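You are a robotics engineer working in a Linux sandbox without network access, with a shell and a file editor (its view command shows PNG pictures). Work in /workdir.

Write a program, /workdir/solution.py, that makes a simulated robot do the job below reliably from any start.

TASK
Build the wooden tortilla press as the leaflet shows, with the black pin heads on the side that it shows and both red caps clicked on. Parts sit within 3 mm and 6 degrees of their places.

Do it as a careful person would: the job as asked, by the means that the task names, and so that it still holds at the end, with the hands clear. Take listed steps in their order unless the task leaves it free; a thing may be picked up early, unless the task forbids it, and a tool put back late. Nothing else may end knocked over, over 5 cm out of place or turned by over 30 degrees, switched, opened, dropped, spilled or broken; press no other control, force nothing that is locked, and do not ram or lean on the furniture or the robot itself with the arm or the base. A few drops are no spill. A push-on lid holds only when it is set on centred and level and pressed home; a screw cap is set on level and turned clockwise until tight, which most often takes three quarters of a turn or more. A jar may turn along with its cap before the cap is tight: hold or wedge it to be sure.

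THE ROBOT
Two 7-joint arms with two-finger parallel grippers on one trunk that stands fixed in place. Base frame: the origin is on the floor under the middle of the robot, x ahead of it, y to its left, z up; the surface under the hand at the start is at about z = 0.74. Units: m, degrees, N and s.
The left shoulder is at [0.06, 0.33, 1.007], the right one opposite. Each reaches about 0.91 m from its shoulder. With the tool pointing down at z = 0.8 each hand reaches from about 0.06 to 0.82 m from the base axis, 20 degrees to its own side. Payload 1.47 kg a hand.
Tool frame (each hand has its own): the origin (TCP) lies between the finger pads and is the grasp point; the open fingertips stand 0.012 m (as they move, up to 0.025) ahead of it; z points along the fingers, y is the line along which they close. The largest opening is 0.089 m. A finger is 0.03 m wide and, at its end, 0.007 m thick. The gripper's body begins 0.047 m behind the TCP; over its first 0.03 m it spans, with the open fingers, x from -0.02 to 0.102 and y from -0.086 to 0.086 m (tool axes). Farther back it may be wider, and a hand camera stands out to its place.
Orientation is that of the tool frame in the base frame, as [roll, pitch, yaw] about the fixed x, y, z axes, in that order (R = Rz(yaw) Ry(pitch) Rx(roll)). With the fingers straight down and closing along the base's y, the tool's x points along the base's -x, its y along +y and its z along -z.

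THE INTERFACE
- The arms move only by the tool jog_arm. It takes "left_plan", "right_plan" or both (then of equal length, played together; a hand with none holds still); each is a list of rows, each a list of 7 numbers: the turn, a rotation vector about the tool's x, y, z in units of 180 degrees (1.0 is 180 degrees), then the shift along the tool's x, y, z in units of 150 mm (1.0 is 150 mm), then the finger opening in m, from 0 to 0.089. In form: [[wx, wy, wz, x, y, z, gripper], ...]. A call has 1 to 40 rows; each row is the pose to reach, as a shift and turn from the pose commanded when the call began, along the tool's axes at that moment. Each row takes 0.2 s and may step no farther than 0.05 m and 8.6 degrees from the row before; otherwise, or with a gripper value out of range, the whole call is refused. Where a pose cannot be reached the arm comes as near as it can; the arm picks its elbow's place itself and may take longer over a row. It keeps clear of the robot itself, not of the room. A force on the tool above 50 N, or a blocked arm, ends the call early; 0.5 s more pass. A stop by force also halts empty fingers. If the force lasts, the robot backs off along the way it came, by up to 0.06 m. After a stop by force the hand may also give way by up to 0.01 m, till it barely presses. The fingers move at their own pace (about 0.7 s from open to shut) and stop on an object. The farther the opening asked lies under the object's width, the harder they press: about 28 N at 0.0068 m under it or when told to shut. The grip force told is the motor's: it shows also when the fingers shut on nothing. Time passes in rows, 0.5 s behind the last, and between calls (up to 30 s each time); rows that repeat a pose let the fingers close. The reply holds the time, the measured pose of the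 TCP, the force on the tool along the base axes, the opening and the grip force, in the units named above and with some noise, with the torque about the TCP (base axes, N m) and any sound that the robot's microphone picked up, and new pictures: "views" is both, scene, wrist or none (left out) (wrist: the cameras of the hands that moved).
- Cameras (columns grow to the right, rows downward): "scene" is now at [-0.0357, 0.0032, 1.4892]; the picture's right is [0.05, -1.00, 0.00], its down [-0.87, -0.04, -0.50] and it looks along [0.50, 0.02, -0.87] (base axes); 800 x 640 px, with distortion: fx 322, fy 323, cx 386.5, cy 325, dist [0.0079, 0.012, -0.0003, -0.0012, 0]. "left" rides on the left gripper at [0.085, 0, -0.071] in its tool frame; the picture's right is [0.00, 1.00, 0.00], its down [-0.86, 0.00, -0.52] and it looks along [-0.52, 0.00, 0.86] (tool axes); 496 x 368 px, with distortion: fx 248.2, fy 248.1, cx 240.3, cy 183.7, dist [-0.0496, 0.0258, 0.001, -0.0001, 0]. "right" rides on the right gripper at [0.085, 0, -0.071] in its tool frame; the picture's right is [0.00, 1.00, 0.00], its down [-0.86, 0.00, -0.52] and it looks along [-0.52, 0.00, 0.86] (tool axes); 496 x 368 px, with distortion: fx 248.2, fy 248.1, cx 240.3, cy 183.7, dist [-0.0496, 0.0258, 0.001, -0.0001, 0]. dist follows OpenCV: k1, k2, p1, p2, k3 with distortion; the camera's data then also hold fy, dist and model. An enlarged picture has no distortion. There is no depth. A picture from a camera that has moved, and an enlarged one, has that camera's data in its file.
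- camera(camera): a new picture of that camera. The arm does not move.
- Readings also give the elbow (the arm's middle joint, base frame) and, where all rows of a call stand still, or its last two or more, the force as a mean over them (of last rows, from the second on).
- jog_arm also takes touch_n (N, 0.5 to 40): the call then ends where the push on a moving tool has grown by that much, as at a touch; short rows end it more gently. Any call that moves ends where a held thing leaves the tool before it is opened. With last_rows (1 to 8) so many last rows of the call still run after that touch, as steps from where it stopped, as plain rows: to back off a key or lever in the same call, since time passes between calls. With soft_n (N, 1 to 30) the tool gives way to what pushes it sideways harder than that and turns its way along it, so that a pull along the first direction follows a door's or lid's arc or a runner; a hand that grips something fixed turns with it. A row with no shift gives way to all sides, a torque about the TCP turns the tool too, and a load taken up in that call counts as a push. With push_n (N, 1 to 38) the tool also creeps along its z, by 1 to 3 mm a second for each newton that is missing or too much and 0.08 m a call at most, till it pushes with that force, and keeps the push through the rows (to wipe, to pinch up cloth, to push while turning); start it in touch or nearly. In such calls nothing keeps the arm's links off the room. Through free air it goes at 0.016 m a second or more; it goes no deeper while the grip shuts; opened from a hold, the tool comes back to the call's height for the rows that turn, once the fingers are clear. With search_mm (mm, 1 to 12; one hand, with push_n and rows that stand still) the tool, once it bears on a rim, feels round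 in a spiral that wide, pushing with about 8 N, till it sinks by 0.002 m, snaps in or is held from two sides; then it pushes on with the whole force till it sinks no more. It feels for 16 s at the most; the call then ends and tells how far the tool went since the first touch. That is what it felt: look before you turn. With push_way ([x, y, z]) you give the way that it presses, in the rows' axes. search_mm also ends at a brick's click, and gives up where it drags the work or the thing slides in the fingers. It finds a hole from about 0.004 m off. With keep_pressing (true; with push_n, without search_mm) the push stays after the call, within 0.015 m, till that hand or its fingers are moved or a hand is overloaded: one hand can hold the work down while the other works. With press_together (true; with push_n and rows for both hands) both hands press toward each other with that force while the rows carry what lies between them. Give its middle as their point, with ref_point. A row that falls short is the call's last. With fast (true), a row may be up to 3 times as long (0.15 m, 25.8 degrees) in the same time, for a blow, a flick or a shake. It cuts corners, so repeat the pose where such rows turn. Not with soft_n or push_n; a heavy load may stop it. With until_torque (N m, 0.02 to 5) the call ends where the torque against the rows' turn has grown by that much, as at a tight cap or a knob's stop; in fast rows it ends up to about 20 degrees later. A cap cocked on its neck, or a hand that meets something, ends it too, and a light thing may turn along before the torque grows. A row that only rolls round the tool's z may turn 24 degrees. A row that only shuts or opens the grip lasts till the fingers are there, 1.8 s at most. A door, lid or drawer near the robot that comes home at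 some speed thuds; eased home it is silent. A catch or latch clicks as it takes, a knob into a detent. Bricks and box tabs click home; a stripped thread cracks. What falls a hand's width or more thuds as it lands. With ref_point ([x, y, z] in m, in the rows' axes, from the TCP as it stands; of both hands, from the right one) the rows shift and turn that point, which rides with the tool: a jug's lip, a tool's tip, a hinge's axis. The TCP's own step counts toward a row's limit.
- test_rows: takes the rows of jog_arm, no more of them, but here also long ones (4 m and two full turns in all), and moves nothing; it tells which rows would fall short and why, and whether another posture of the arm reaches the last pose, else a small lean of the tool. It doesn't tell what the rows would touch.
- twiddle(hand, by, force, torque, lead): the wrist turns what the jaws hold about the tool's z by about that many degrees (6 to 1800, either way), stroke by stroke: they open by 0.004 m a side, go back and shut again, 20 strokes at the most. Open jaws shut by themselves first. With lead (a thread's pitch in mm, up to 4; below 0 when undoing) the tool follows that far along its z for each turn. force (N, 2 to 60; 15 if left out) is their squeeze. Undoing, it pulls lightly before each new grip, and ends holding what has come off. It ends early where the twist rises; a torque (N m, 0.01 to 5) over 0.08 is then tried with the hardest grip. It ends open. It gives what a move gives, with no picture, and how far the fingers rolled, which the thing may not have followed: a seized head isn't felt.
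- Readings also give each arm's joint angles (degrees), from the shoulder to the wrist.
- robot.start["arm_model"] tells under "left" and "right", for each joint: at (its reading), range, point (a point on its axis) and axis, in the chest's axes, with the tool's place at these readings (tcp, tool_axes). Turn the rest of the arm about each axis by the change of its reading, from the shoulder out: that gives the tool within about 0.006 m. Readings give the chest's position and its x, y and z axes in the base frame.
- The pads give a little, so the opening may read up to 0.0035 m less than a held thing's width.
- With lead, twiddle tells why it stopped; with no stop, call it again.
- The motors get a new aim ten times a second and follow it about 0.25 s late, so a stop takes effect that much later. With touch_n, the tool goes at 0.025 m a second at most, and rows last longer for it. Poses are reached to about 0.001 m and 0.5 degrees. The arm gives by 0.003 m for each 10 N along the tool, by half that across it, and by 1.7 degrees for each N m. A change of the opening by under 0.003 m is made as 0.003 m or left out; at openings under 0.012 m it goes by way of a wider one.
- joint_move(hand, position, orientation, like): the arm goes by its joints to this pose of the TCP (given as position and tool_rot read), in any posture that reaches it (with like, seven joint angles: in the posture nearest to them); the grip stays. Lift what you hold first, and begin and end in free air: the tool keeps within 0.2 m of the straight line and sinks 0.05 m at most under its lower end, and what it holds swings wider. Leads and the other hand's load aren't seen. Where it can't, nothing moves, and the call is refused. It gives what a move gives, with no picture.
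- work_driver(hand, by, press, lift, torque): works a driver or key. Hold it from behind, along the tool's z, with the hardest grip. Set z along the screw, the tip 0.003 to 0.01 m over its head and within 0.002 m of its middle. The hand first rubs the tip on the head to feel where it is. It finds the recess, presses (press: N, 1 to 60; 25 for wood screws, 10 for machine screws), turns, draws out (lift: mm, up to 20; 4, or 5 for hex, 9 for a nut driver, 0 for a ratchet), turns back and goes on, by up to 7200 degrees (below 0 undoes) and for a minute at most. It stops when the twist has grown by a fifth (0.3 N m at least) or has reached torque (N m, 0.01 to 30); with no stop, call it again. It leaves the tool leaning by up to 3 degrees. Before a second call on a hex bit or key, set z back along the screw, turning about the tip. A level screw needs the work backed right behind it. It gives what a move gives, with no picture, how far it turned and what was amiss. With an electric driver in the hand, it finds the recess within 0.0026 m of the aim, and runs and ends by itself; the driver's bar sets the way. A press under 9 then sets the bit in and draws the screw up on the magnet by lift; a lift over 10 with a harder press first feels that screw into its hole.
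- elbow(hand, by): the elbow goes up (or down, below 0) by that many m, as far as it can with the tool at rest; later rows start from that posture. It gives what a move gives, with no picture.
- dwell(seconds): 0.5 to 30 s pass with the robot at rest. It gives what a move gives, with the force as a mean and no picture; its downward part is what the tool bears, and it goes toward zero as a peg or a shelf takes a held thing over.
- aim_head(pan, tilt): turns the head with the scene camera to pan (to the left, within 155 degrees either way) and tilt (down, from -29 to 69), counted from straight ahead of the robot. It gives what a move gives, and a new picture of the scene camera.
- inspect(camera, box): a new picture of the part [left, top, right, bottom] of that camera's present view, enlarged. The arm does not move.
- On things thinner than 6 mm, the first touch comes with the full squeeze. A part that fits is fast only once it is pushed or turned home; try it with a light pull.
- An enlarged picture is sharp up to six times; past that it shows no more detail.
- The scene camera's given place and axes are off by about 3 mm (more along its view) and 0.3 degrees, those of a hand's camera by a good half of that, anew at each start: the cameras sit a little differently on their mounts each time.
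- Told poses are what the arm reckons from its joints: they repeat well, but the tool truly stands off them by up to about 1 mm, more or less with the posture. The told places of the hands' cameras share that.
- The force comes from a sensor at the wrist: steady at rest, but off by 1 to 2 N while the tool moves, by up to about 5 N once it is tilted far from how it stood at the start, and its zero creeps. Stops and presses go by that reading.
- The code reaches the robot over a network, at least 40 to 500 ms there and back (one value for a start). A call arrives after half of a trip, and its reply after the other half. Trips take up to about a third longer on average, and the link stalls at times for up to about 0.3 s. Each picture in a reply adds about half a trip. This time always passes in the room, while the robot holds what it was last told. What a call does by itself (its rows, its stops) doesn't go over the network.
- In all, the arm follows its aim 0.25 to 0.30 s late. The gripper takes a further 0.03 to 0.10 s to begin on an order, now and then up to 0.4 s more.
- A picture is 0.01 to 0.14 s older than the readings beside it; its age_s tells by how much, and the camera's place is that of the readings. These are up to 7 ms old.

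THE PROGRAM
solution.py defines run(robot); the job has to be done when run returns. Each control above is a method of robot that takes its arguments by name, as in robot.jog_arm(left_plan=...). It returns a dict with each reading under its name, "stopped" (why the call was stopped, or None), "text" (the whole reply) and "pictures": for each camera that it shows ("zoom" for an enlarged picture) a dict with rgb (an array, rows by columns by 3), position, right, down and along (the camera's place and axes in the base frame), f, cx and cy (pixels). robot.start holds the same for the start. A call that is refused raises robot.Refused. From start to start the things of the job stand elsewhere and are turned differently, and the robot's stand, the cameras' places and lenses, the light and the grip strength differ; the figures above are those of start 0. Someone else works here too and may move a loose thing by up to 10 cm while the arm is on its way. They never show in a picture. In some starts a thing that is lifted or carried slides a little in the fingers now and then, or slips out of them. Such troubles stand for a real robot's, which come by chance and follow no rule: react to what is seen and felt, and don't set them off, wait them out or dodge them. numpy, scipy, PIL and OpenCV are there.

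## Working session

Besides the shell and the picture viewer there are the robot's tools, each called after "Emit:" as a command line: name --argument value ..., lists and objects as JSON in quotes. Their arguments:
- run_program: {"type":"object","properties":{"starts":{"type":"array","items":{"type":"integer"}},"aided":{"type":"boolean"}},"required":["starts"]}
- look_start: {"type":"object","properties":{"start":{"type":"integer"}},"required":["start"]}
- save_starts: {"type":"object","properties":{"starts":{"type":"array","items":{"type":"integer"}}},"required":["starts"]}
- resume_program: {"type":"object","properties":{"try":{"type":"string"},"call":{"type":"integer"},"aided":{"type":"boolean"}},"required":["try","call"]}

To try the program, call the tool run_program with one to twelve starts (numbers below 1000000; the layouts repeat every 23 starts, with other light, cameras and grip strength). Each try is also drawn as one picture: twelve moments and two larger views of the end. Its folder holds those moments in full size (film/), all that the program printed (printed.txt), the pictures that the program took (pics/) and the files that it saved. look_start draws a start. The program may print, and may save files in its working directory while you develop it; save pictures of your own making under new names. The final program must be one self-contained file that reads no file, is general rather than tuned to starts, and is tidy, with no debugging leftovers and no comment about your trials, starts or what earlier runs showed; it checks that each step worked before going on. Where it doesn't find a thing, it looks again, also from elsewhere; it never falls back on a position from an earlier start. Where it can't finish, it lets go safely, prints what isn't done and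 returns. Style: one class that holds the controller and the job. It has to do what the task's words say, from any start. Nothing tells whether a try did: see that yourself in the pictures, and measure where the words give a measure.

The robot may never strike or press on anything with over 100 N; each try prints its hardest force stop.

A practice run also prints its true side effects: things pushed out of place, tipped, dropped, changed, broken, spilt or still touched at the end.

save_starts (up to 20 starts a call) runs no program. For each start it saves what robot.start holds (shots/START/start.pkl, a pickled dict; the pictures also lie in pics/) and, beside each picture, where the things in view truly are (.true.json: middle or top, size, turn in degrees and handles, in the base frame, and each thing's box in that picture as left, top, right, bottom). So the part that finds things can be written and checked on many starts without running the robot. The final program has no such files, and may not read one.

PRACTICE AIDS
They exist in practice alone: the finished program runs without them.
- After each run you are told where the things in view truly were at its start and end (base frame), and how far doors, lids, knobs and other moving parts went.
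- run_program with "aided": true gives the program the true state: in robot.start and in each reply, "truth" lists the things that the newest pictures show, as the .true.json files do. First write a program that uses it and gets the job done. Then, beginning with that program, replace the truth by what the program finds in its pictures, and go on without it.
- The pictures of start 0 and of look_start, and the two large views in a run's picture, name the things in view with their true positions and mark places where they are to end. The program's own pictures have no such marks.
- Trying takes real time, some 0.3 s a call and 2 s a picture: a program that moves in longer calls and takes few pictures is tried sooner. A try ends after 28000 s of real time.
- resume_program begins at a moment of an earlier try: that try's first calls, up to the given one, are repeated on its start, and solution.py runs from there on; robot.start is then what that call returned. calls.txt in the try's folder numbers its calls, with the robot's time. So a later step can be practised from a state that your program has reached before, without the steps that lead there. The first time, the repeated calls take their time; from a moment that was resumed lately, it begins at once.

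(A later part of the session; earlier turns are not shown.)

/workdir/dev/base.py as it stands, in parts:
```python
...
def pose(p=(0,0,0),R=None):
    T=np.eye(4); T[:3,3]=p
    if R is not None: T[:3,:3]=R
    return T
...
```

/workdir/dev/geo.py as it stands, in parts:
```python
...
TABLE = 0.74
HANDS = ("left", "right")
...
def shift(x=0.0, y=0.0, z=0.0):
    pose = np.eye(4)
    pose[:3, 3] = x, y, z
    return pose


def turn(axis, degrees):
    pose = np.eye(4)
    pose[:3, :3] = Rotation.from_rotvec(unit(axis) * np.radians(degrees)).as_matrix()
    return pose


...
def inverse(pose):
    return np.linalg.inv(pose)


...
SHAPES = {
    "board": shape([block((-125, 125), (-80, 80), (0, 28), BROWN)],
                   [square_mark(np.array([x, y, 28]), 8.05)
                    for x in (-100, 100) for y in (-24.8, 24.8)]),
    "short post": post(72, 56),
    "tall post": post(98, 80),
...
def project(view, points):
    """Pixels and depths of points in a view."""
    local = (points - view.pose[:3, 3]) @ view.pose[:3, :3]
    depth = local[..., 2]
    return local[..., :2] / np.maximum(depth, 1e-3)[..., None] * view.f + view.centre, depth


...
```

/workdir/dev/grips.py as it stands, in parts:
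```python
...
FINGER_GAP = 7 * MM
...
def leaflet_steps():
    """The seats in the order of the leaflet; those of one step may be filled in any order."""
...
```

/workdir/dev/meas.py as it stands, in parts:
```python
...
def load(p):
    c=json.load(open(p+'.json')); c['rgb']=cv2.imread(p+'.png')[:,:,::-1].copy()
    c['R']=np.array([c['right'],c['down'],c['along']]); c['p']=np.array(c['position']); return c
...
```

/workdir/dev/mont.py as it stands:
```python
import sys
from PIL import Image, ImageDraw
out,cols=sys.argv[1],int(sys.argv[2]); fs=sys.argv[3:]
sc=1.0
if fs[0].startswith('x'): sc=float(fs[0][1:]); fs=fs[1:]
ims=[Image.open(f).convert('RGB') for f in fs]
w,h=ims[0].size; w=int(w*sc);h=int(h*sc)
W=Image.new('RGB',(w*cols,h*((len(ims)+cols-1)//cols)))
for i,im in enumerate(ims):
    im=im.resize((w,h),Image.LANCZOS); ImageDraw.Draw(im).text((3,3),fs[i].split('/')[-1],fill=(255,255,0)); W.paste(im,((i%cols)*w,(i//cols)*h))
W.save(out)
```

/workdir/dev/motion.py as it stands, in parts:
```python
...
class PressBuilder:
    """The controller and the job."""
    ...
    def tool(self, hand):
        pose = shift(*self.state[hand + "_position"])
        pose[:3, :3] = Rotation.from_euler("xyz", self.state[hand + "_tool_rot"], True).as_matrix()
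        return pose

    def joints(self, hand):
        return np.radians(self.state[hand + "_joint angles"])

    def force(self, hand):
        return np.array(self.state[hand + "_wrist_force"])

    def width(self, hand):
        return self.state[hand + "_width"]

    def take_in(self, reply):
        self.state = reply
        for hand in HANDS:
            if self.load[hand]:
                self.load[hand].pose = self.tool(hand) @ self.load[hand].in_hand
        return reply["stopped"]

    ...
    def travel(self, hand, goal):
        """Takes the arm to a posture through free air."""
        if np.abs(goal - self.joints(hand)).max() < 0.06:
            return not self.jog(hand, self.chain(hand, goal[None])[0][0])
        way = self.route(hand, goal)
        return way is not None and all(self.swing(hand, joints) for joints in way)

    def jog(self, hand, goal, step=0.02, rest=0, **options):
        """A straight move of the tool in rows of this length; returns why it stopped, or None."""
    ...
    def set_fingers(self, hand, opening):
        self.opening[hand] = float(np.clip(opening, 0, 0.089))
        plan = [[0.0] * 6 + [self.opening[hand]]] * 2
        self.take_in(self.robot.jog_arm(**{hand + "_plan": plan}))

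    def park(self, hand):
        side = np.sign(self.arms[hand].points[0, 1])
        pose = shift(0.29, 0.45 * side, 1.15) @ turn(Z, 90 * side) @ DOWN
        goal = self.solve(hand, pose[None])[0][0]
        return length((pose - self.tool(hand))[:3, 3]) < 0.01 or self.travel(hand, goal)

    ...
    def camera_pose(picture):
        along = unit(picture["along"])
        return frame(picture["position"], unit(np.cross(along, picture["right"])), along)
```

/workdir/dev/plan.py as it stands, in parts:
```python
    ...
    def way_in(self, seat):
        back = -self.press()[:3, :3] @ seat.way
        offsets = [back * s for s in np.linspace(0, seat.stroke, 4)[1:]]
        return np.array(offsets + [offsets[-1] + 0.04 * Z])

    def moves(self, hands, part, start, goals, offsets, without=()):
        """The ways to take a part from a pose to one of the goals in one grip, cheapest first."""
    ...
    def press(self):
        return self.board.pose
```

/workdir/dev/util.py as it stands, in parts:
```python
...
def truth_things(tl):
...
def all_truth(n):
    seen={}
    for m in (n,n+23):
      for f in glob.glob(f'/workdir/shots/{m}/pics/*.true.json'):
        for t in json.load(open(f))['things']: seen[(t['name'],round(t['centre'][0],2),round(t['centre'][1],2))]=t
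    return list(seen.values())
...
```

View /workdir/pics/m.png

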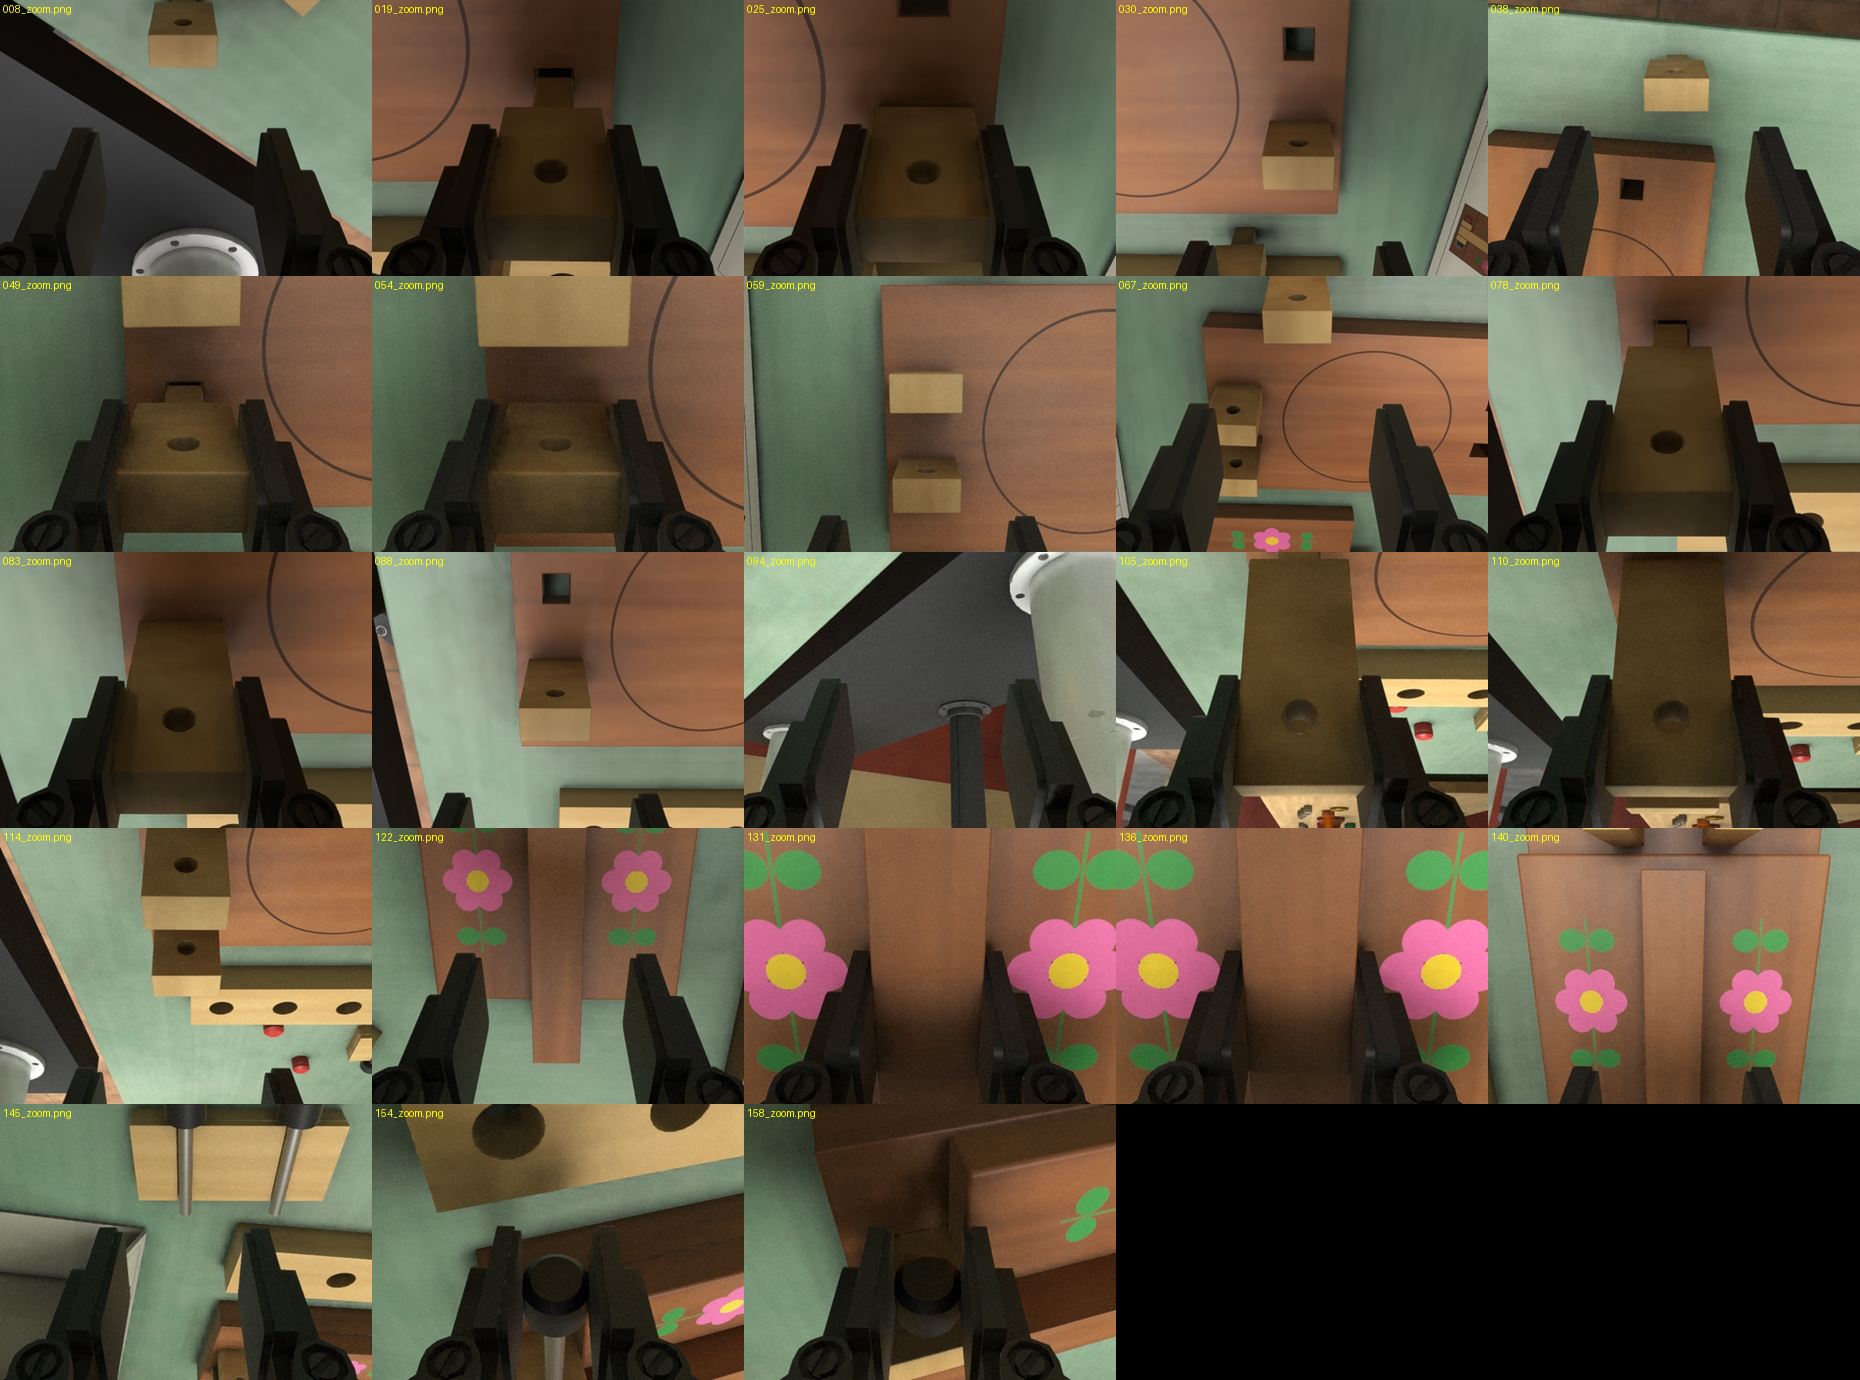

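```bash
cd /workdir; cat >> dev/util.py <<'E'
import re
def resumed(robot,n):
    s0=pickle.load(open(f'/workdir/shots/{n}/start.pkl','rb'))
    b=PressBuilder(Record(start=s0)); b.robot=robot; b.state=robot.start
    b.opening={h:min(.089,b.width(h)) for h in HANDS}
    return b
def say(b,tag,*hands):
    t=b.state['text']
    extra=[l[:150] for l in t.split('\n') if not l.startswith(('left_','right_','time','chest','head','stopped')) and 'allow a turn' not in l]
    print(tag,*[f'{h[0]} p{b.tool(h)[:3,3].round(4)} F{b.force(h)} w{b.width(h)}' for h in hands],(b.state['stopped'] or '')[:70],extra or '')
E
cat > dev/e5.py <<'E'

def run(robot):
    b=resumed(robot,0)
    print([k for k in robot.start if not k.startswith(('left','right'))])
    np.set_printoptions(precision=4,suppress=True)
    b.things=[t for t in truth_things(all_truth(0)) if t.kind in('leaflet','cap','block','rest','lever')]
    b.table=Record(sides=np.array([-.65,.65]))
    b.board=Record(kind='board',shape=SHAPES['board'],pose=shift(.413,-.002,TABLE)@turn(Z,1)); b.things.append(b.board)
    steps=leaflet_steps()
    for s in sum(steps[:4],[]): b.things.append(Record(kind=s.kind,shape=SHAPES[s.kind],pose=b.press()@s.pose))
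    hold=b.tool('right'); q=b.joints('right')
    b.set_fingers('right',.036); b.jog('right',shift(0,0,.1)@hold); q=b.joints('right'); b.park('right')
    s=steps[4][0]
    ms=sorted([m for p in b.things if p.kind=='cap' for m in b.moves(['left'],p,p.pose,[b.press()@s.pose],b.way_in(s))],key=lambda m:m.cost)
    m=ms[0]; h='left'; p=m.part
    print(m.grip[:3,2:].T.ravel(),(m.put.pose@m.grip)[:3,:3])
    b.set_fingers(h,m.width+2*FINGER_GAP)
    assert b.travel(h,m.take.joints)
    b.jog(h,shift(0,0,.03)@m.take.pose@m.grip)
    robot.inspect(camera=h,box=[125,130,355,300])
    b.jog(h,m.take.pose@m.grip,step=.005,touch_n=5,rest=1); say(b,'down',h)
    b.set_fingers(h,m.width-.01); say(b,'shut',h)
    p.in_hand=inverse(m.grip); b.load[h]=p
    b.jog(h,shift(0,0,.11)@b.tool(h),rest=3); say(b,'up',h)
    robot.inspect(camera=h,box=[165,160,315,270])
    assert b.travel(h,m.put.joints)
    T=m.put.pose@m.grip; way=b.press()[:3,:3]@s.way
    b.jog(h,shift(*-way*s.stroke)@T)
    b.jog(h,shift(*-way*(s.entry+.005))@T,rest=2)
    print(b.travel('right',q)); b.jog('right',hold,touch_n=5); b.set_fingers('right',.012); say(b,'hold',*HANDS)
    robot.inspect(camera=h,box=[140,130,340,280])
    for k in range(16):
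        b.take_in(robot.jog_arm(left_plan=[[0,0,0,*(b.tool(h)[:3,:3].T@way*.002/.15),b.opening[h]]]*3)); say(b,f'{k} left {(T-b.tool(h))[:3,3]@way*1000:.1f}',*HANDS)
        if k%3==2: robot.inspect(camera=h,box=[140,130,340,280])
        if abs(b.force(h)@way)>35 or 'click' in b.state['text']: break
    robot.inspect(camera=h,box=[140,130,340,280])
E
dev/mk geo.py grips.py motion.py plan.py util.py e5.py
```

```text
(no output)
```

Emit:
resume_program --try "008_start0" --call 128

```text
start 0: the program ran to its end; ended at 333 s after 42 calls; force stops 0; side effects: tp pin1 is still touched; tp cap1 is still touched; picture: runs/009_start0/film.png
truly, at the start (base frame, m): press board middle [0.412, -0.004, 0.754], turned -90.0 degrees; short hinge post middle [0.27, -0.145, 0.776], turned 39.0 degrees; short hinge post middle [0.228, 0.043, 0.776], turned -175.0 degrees; tall lever post middle [0.268, -0.379, 0.789], turned -52.0 degrees; tall lever post middle [0.472, -0.12, 0.789], turned -87.0 degrees; painted press lid middle [0.467, 0.209, 0.762], turned 91.0 degrees; press lever middle [0.437, 0.445, 0.752], turned -43.0 degrees; steel pin middle [0.535, -0.278, 0.756], turned -173.0 degrees; steel pin middle [0.594, -0.27, 0.756], turned -173.0 degrees; red end cap middle [0.404, -0.234, 0.749], turned -39.0 degrees; red end cap middle [0.458, -0.336, 0.749], turned 72.0 degrees; parts block middle [0.43, -0.17, 0.753], turned -90.0 degrees; pin rest middle [0.564, -0.27, 0.748], turned -83.0 degrees; leaflet middle [0.723, 0.018, 0.873], turned -94.0 degrees
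truly, at the end (base frame, m): press board middle [0.413, -0.004, 0.754], turned -90.0 degrees; short hinge post middle [0.513, -0.029, 0.78], turned 90.0 degrees; short hinge post middle [0.514, 0.02, 0.78], turned -90.0 degrees; tall lever post middle [0.313, 0.021, 0.793], turned 89.0 degrees; tall lever post middle [0.313, -0.029, 0.793], turned 90.0 degrees; painted press lid middle [0.432, -0.004, 0.79], turned -91.0 degrees; press lever middle [0.437, 0.445, 0.752], turned -43.0 degrees; steel pin middle [0.534, -0.278, 0.756], turned -173.0 degrees; steel pin middle [0.514, -0.011, 0.799], turned -4.0 degrees; red end cap middle [0.404, -0.234, 0.749], turned -39.0 degrees; red end cap middle [0.515, 0.038, 0.8], turned -2.0 degrees; parts block middle [0.43, -0.17, 0.753], turned -90.0 degrees; leaflet middle [0.723, 0.018, 0.873], turned -94.0 degrees; pin rest middle [0.564, -0.27, 0.748], turned -83.0 degrees
['stopped', 'text', 'time', 'chest position', 'chest axes', 'head pan, tilt', 'pictures', 'arm_model']
[-0.8192  0.     -0.5736  0.0109  0.      0.0296] [[-0.301   0.8659 -0.3995]
 [ 0.814   0.0151 -0.5806]
 [-0.4967 -0.5    -0.7094]]
down l p[ 0.4618 -0.3252  0.7699] F[0.9 0.5 0.6] w0.036  
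shut l p[ 0.4617 -0.3253  0.77  ] F[0.7 0.6 0.4] w0.0221  
up l p[ 0.4619 -0.3253  0.8799] F[1.  0.3 0.2] w0.0221  
True
hold l p[0.517  0.0799 0.8092] F[1.2 0.3 0.6] w0.0221 r p[ 0.517  -0.0587  0.8175] F[0.7 0.4 0.3] w0.0221  
0 left 14.9 l p[0.5172 0.0781 0.8094] F[1.4 0.4 0.1] w0.0221 r p[ 0.517  -0.0587  0.8175] F[0.7 0.3 0.6] w0.0221  
1 left 12.7 l p[0.5172 0.0759 0.8094] F[0.9 0.2 0. ] w0.0221 r p[ 0.517  -0.0587  0.8175] F[0.9 0.3 0.5] w0.0221  
2 left 10.8 l p[0.5174 0.074  0.8094] F[1.1 0.3 0.1] w0.0221 r p[ 0.517  -0.0587  0.8175] F[0.8 0.3 0.5] w0.0221  
3 left 8.6 l p[0.5174 0.0718 0.8097] F[1.5 0.3 0. ] w0.0221 r p[ 0.517  -0.0587  0.8175] F[0.8 0.3 0.6] w0.0221  
4 left 6.6 l p[0.5176 0.0698 0.8094] F[0.9 0.2 0.2] w0.0221 r p[ 0.517  -0.0587  0.8175] F[0.7 0.4 0.5] w0.0221  
5 left 4.9 l p[0.5176 0.0681 0.8093] F[ 1.   0.4 -0.2] w0.0221 r p[ 0.5171 -0.0587  0.8175] F[0.8 0.3 0.4] w0.0221  
6 left 3.1 l p[0.5177 0.0663 0.8094] F[ 1.3  0.4 -0.1] w0.0221 r p[ 0.5171 -0.0587  0.8175] F[0.9 0.4 0.4] w0.0221  
7 left 1.4 l p[0.5179 0.0646 0.8094] F[ 1.2  1.2 -0.2] w0.0221 r p[ 0.5171 -0.0587  0.8175] F[0.9 0.2 0.3] w0.0221  
8 left 0.8 l p[0.5181 0.064  0.8092] F[ 1.   3.2 -0.1] w0.0221 r p[ 0.5172 -0.0594  0.8177] F[ 0.6 -2.1  0.6] w0.0221  
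9 left 0.4 l p[0.5183 0.0636 0.809 ] F[0.3 5.2 0.7] w0.0221 r p[ 0.5173 -0.0597  0.8177] F[ 0.7 -2.8  0.6] w0.0221  
10 left -0.1 l p[0.5183 0.0631 0.8094] F[0.5 7.3 0.1] w0.0221 r p[ 0.5174 -0.0599  0.8176] F[ 0.7 -3.3  0.7] w0.0221  
11 left -0.5 l p[0.5185 0.0627 0.8093] F[-0.7  9.4  2.5] w0.0221 r p[ 0.5175 -0.0604  0.8176] F[ 0.6 -4.   0.8] w0.0221  
12 left -1.6 l p[0.5188 0.0616 0.8094] F[-1.6 11.8  2.8] w0.0221 r p[ 0.518  -0.0616  0.8177] F[ 0.7 -5.4  1.1] w0.0221  
13 left -2.9 l p[0.5195 0.0603 0.8097] F[-1.9 12.4  1.8] w0.0221 r p[ 0.5182 -0.0624  0.8178] F[ 0.4 -6.8  1.3] w0.0221  
14 left -3.4 l p[0.5196 0.0598 0.8096] F[-1.8 14.1  3. ] w0.0221 r p[ 0.5183 -0.0628  0.8178] F[ 0.3 -7.4  1.3] w0.0221  
15 left -4.6 l p[0.52   0.0586 0.8093] F[-2.2 15.6  3.8] w0.0221 r p[ 0.5188 -0.0642  0.8178] F[ 0.5 -8.9  1.8] w0.0221
```

```bash
cd /workdir; python dev/mont.py pics/m.png 3 $(ls runs/009_start0/pics/*zoom.png | tail -9); tail -3 runs/009_start0/calls.txt
```

```text
168 330.8 s inspect
169 332.5 s jog_arm
170 332.9 s inspect
```

View /workdir/pics/m.png

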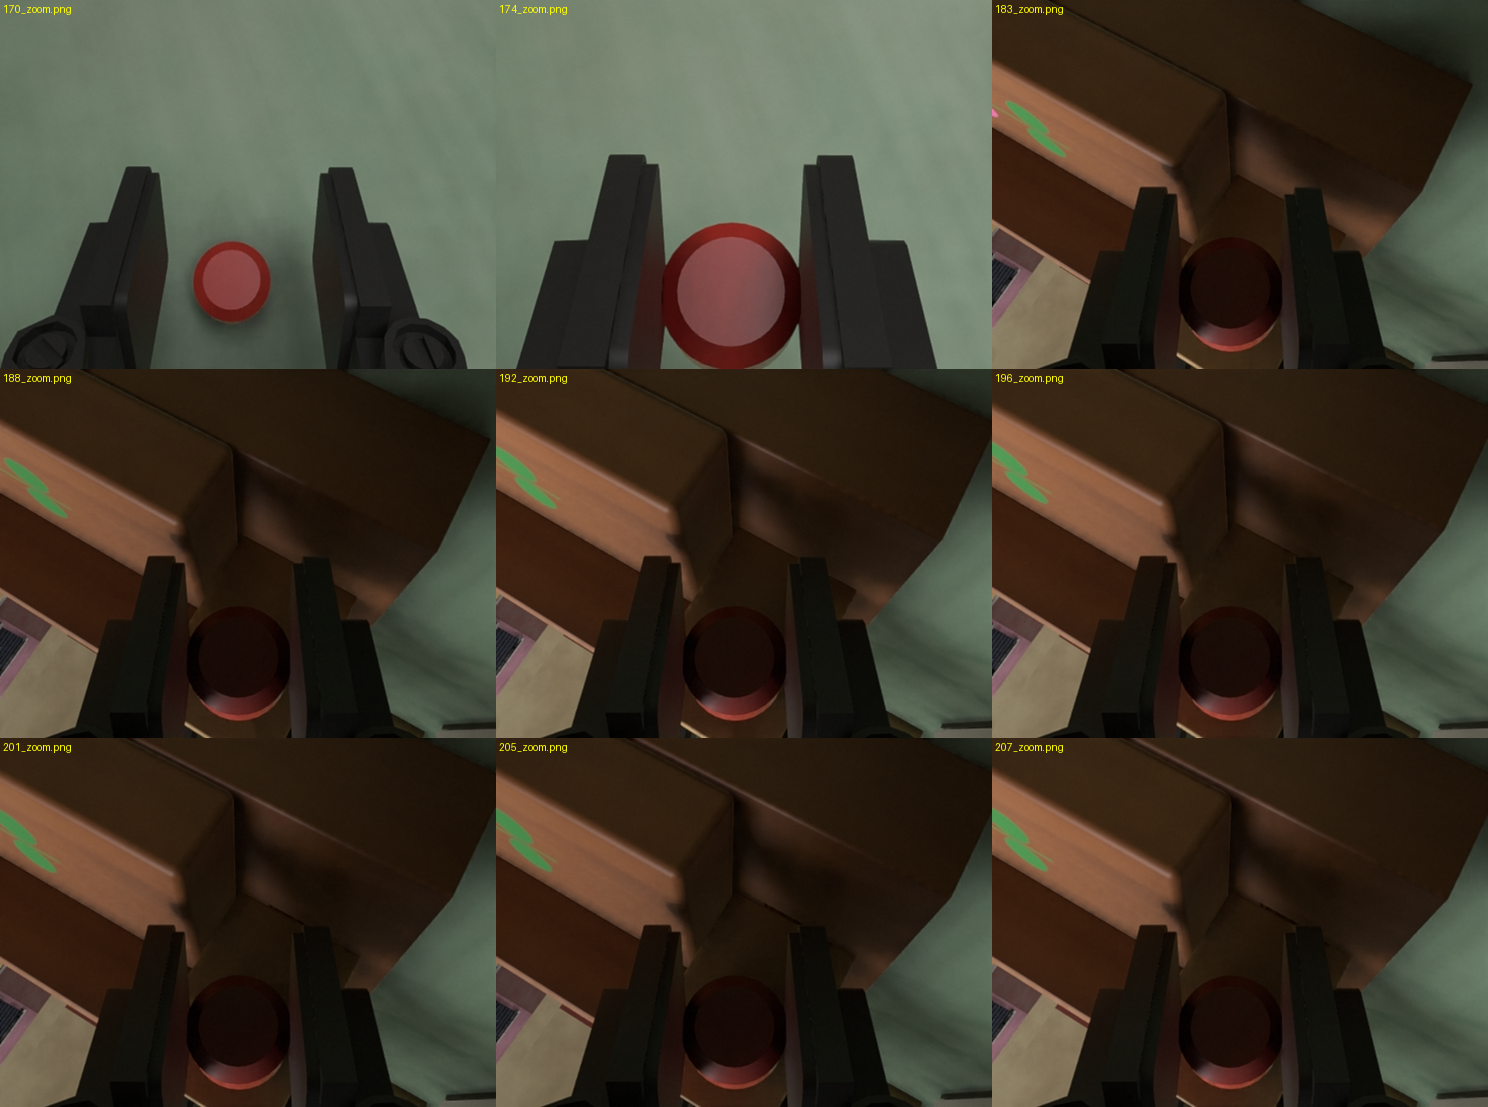

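```bash
cd /workdir; cat > dev/e6.py <<'E'

def run(robot):
    b=resumed(robot,0)
    b.opening={h:.012 for h in HANDS}
    way={'left':-Y,'right':Y}
    def go(d):
        b.take_in(robot.jog_arm(**{h+'_plan':[[0,0,0,*(b.tool(h)[:3,:3].T@way[h]*d[h]/.15),b.opening[h]]]*3 for h in HANDS}))
    for k in range(4):
        go(dict(left=0,right=.002)); say(b,k,*HANDS)
    for k in range(12):
        go(dict(left=.002,right=.002)); say(b,k,*HANDS)
        if abs(b.force('left')[1])>40 or 'click' in b.state['text'].lower(): break
    print(b.state['text'])
    robot.inspect(camera='left',box=[140,130,340,280])
    robot.inspect(camera='right',box=[140,130,340,280])
    for k in range(12):
        go(dict(left=-.003,right=-.003)); say(b,k,*HANDS)
        if b.force('left')[1]<-4: break
    go(dict(left=.002,right=.002)); say(b,k,*HANDS)
    for h in HANDS:
        b.set_fingers(h,.036); b.jog(h,shift(0,0,.1)@b.tool(h))
    for h in HANDS: b.park(h)
    b.things=[]
    r=robot.aim_head(pan=0,tilt=53); c=r['pictures']['scene']; v=Record(pose=b.camera_pose(c),f=c['f'],centre=np.array([c['cx'],c['cy']]))
    u=project(v,np.array([.513,0,.8]))[0]
    robot.inspect(camera='scene',box=[u[0]-66,u[1]-53,u[0]+66,u[1]+53])
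E
dev/mk geo.py grips.py motion.py plan.py util.py e6.py
```

```text
(no output)
```

Emit:
resume_program --try "009_start0" --call 170

```text
start 0: the program ran to its end; ended at 395 s after 37 calls; force stops 0; side effects: none; picture: runs/010_start0/film.png
truly, at the start (base frame, m): press board middle [0.412, -0.004, 0.754], turned -90.0 degrees; short hinge post middle [0.27, -0.145, 0.776], turned 39.0 degrees; short hinge post middle [0.228, 0.043, 0.776], turned -175.0 degrees; tall lever post middle [0.268, -0.379, 0.789], turned -52.0 degrees; tall lever post middle [0.472, -0.12, 0.789], turned -87.0 degrees; painted press lid middle [0.467, 0.209, 0.762], turned 91.0 degrees; press lever middle [0.437, 0.445, 0.752], turned -43.0 degrees; steel pin middle [0.535, -0.278, 0.756], turned -173.0 degrees; steel pin middle [0.594, -0.27, 0.756], turned -173.0 degrees; red end cap middle [0.404, -0.234, 0.749], turned -39.0 degrees; red end cap middle [0.458, -0.336, 0.749], turned 72.0 degrees; parts block middle [0.43, -0.17, 0.753], turned -90.0 degrees; pin rest middle [0.564, -0.27, 0.748], turned -83.0 degrees; leaflet middle [0.723, 0.018, 0.873], turned -94.0 degrees
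truly, at the end (base frame, m): press board middle [0.414, -0.003, 0.754], turned -90.0 degrees; short hinge post middle [0.513, -0.028, 0.78], turned 90.0 degrees; short hinge post middle [0.514, 0.021, 0.78], turned -90.0 degrees; tall lever post middle [0.314, 0.022, 0.793], turned 89.0 degrees; tall lever post middle [0.314, -0.028, 0.793], turned 90.0 degrees; painted press lid middle [0.431, -0.004, 0.79], turned -90.0 degrees; press lever middle [0.437, 0.445, 0.752], turned -43.0 degrees; steel pin middle [0.534, -0.278, 0.756], turned -173.0 degrees; steel pin middle [0.513, -0.008, 0.799], turned -1.0 degrees; red end cap middle [0.404, -0.234, 0.749], turned -39.0 degrees; red end cap middle [0.514, 0.039, 0.799], turned -1.0 degrees
 6.9] w0.0221 r p[ 0.522 -0.057  0.817] F[ -4.9 -36.3   7.5] w0.0221  
9 l p[0.523 0.056 0.809] F[-6.2 39.1  6.9] w0.0221 r p[ 0.522 -0.057  0.818] F[ -4.4 -38.8   7.8] w0.0221  
10 l p[0.524 0.056 0.809] F[-6.8 41.8  7.5] w0.0223 r p[ 0.522 -0.057  0.818] F[ -4.8 -41.3   8.4] w0.0221  
time: 356.0
left_position: [0.5237, 0.0558, 0.8092]
left_tool_rot: [-145.0, 28.5, 110.5]
left_wrist_force: [-6.8, 41.8, 7.5]
left_mean force: [-6.66, 41.86, 7.62]
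left_ft_torque: [-0.05, 0.25, -0.84]
left_width: 0.0223
left_grasp_force: 25.7
left_joint angles: [13.9, 36.7, 1.6, 98.2, 43.0, 69.7, 92.1]
left_elbow: [0.27, 0.276, 1.2109]
right_position: [0.5225, -0.0568, 0.8176]
right_tool_rot: [164.2, 12.1, -94.6]
right_wrist_force: [-4.8, -41.3, 8.4]
right_mean force: [-4.78, -41.15, 8.39]
right_ft_torque: [-0.58, 0.24, 0.6]
right_width: 0.0221
right_grasp_force: 25.7
right_joint angles: [22.0, 29.5, 2.2, 102.6, 20.0, 58.2, 104.9]
right_elbow: [0.2351, -0.2572, 1.236]
left joints allow a turn about the tool's z of: [330.0, -90.0]
right joints allow a turn about the tool's z of: [80.0, -330.0]
chest position: [-0.0005, -0.0001, 1.007]
chest axes: [[1.0, 0.0, 0.0006], [0.0, 1.0, 0.0], [-0.0006, 0.0, 1.0]]
head pan, tilt: [2.8, 60.3]
0 l p[0.524 0.056 0.809] F[-4.7 37.   6.3] w0.0223 r p[ 0.522 -0.057  0.818] F[ -4.6 -37.4   9.1] w0.0221  
1 l p[0.524 0.056 0.809] F[-2.4 32.2  4.4] w0.0223 r p[ 0.522 -0.057  0.818] F[ -3.5 -33.    7.9] w0.0221  
2 l p[0.523 0.056 0.809] F[ 0.1 27.2  2.9] w0.0223 r p[ 0.522 -0.057  0.817] F[ -2.1 -28.6   6.7] w0.0221  
3 l p[0.523 0.056 0.809] F[ 0.5 23.   2. ] w0.0223 r p[ 0.522 -0.057  0.817] F[ -0.7 -24.2   5.5] w0.0221  
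4 l p[0.523 0.056 0.809] F[ 2.4 18.5  0.8] w0.0223 r p[ 0.522 -0.057  0.817] F[  0.8 -19.4   4. ] w0.0221  
5 l p[0.522 0.056 0.809] F[ 2.9 13.8 -0.1] w0.0223 r p[ 0.522 -0.057  0.817] F[  3.  -14.8   2.3] w0.0221  
6 l p[0.522 0.056 0.809] F[3.5 9.8 0.6] w0.0223 r p[ 0.521 -0.057  0.817] F[  3.3 -10.4   1.3] w0.0221  
7 l p[0.521 0.056 0.809] F[3.2 6.1 0.1] w0.0221 r p[ 0.521 -0.057  0.817] F[ 4.1 -6.   0.4] w0.0221  
8 l p[0.52  0.056 0.809] F[ 2.9  2.4 -0.6] w0.0221 r p[ 0.519 -0.057  0.817] F[ 3.7 -1.7  0.3] w0.0216  
9 l p[0.518 0.056 0.81 ] F[ 2.9 -1.1 -0.2] w0.0221 r p[ 0.518 -0.057  0.817] F[3.  1.6 0.2] w0.0216  
10 l p[0.517 0.057 0.81 ] F[ 3.1 -5.2 -0.8] w0.0221 r p[ 0.517 -0.057  0.818] F[3.1 5.6 0.4] w0.0221  
10 l p[0.517 0.057 0.81 ] F[ 1.8 -2.3 -0.2] w0.0221 r p[ 0.517 -0.057  0.818] F[2.4 3.8 0.2] w0.0221
```

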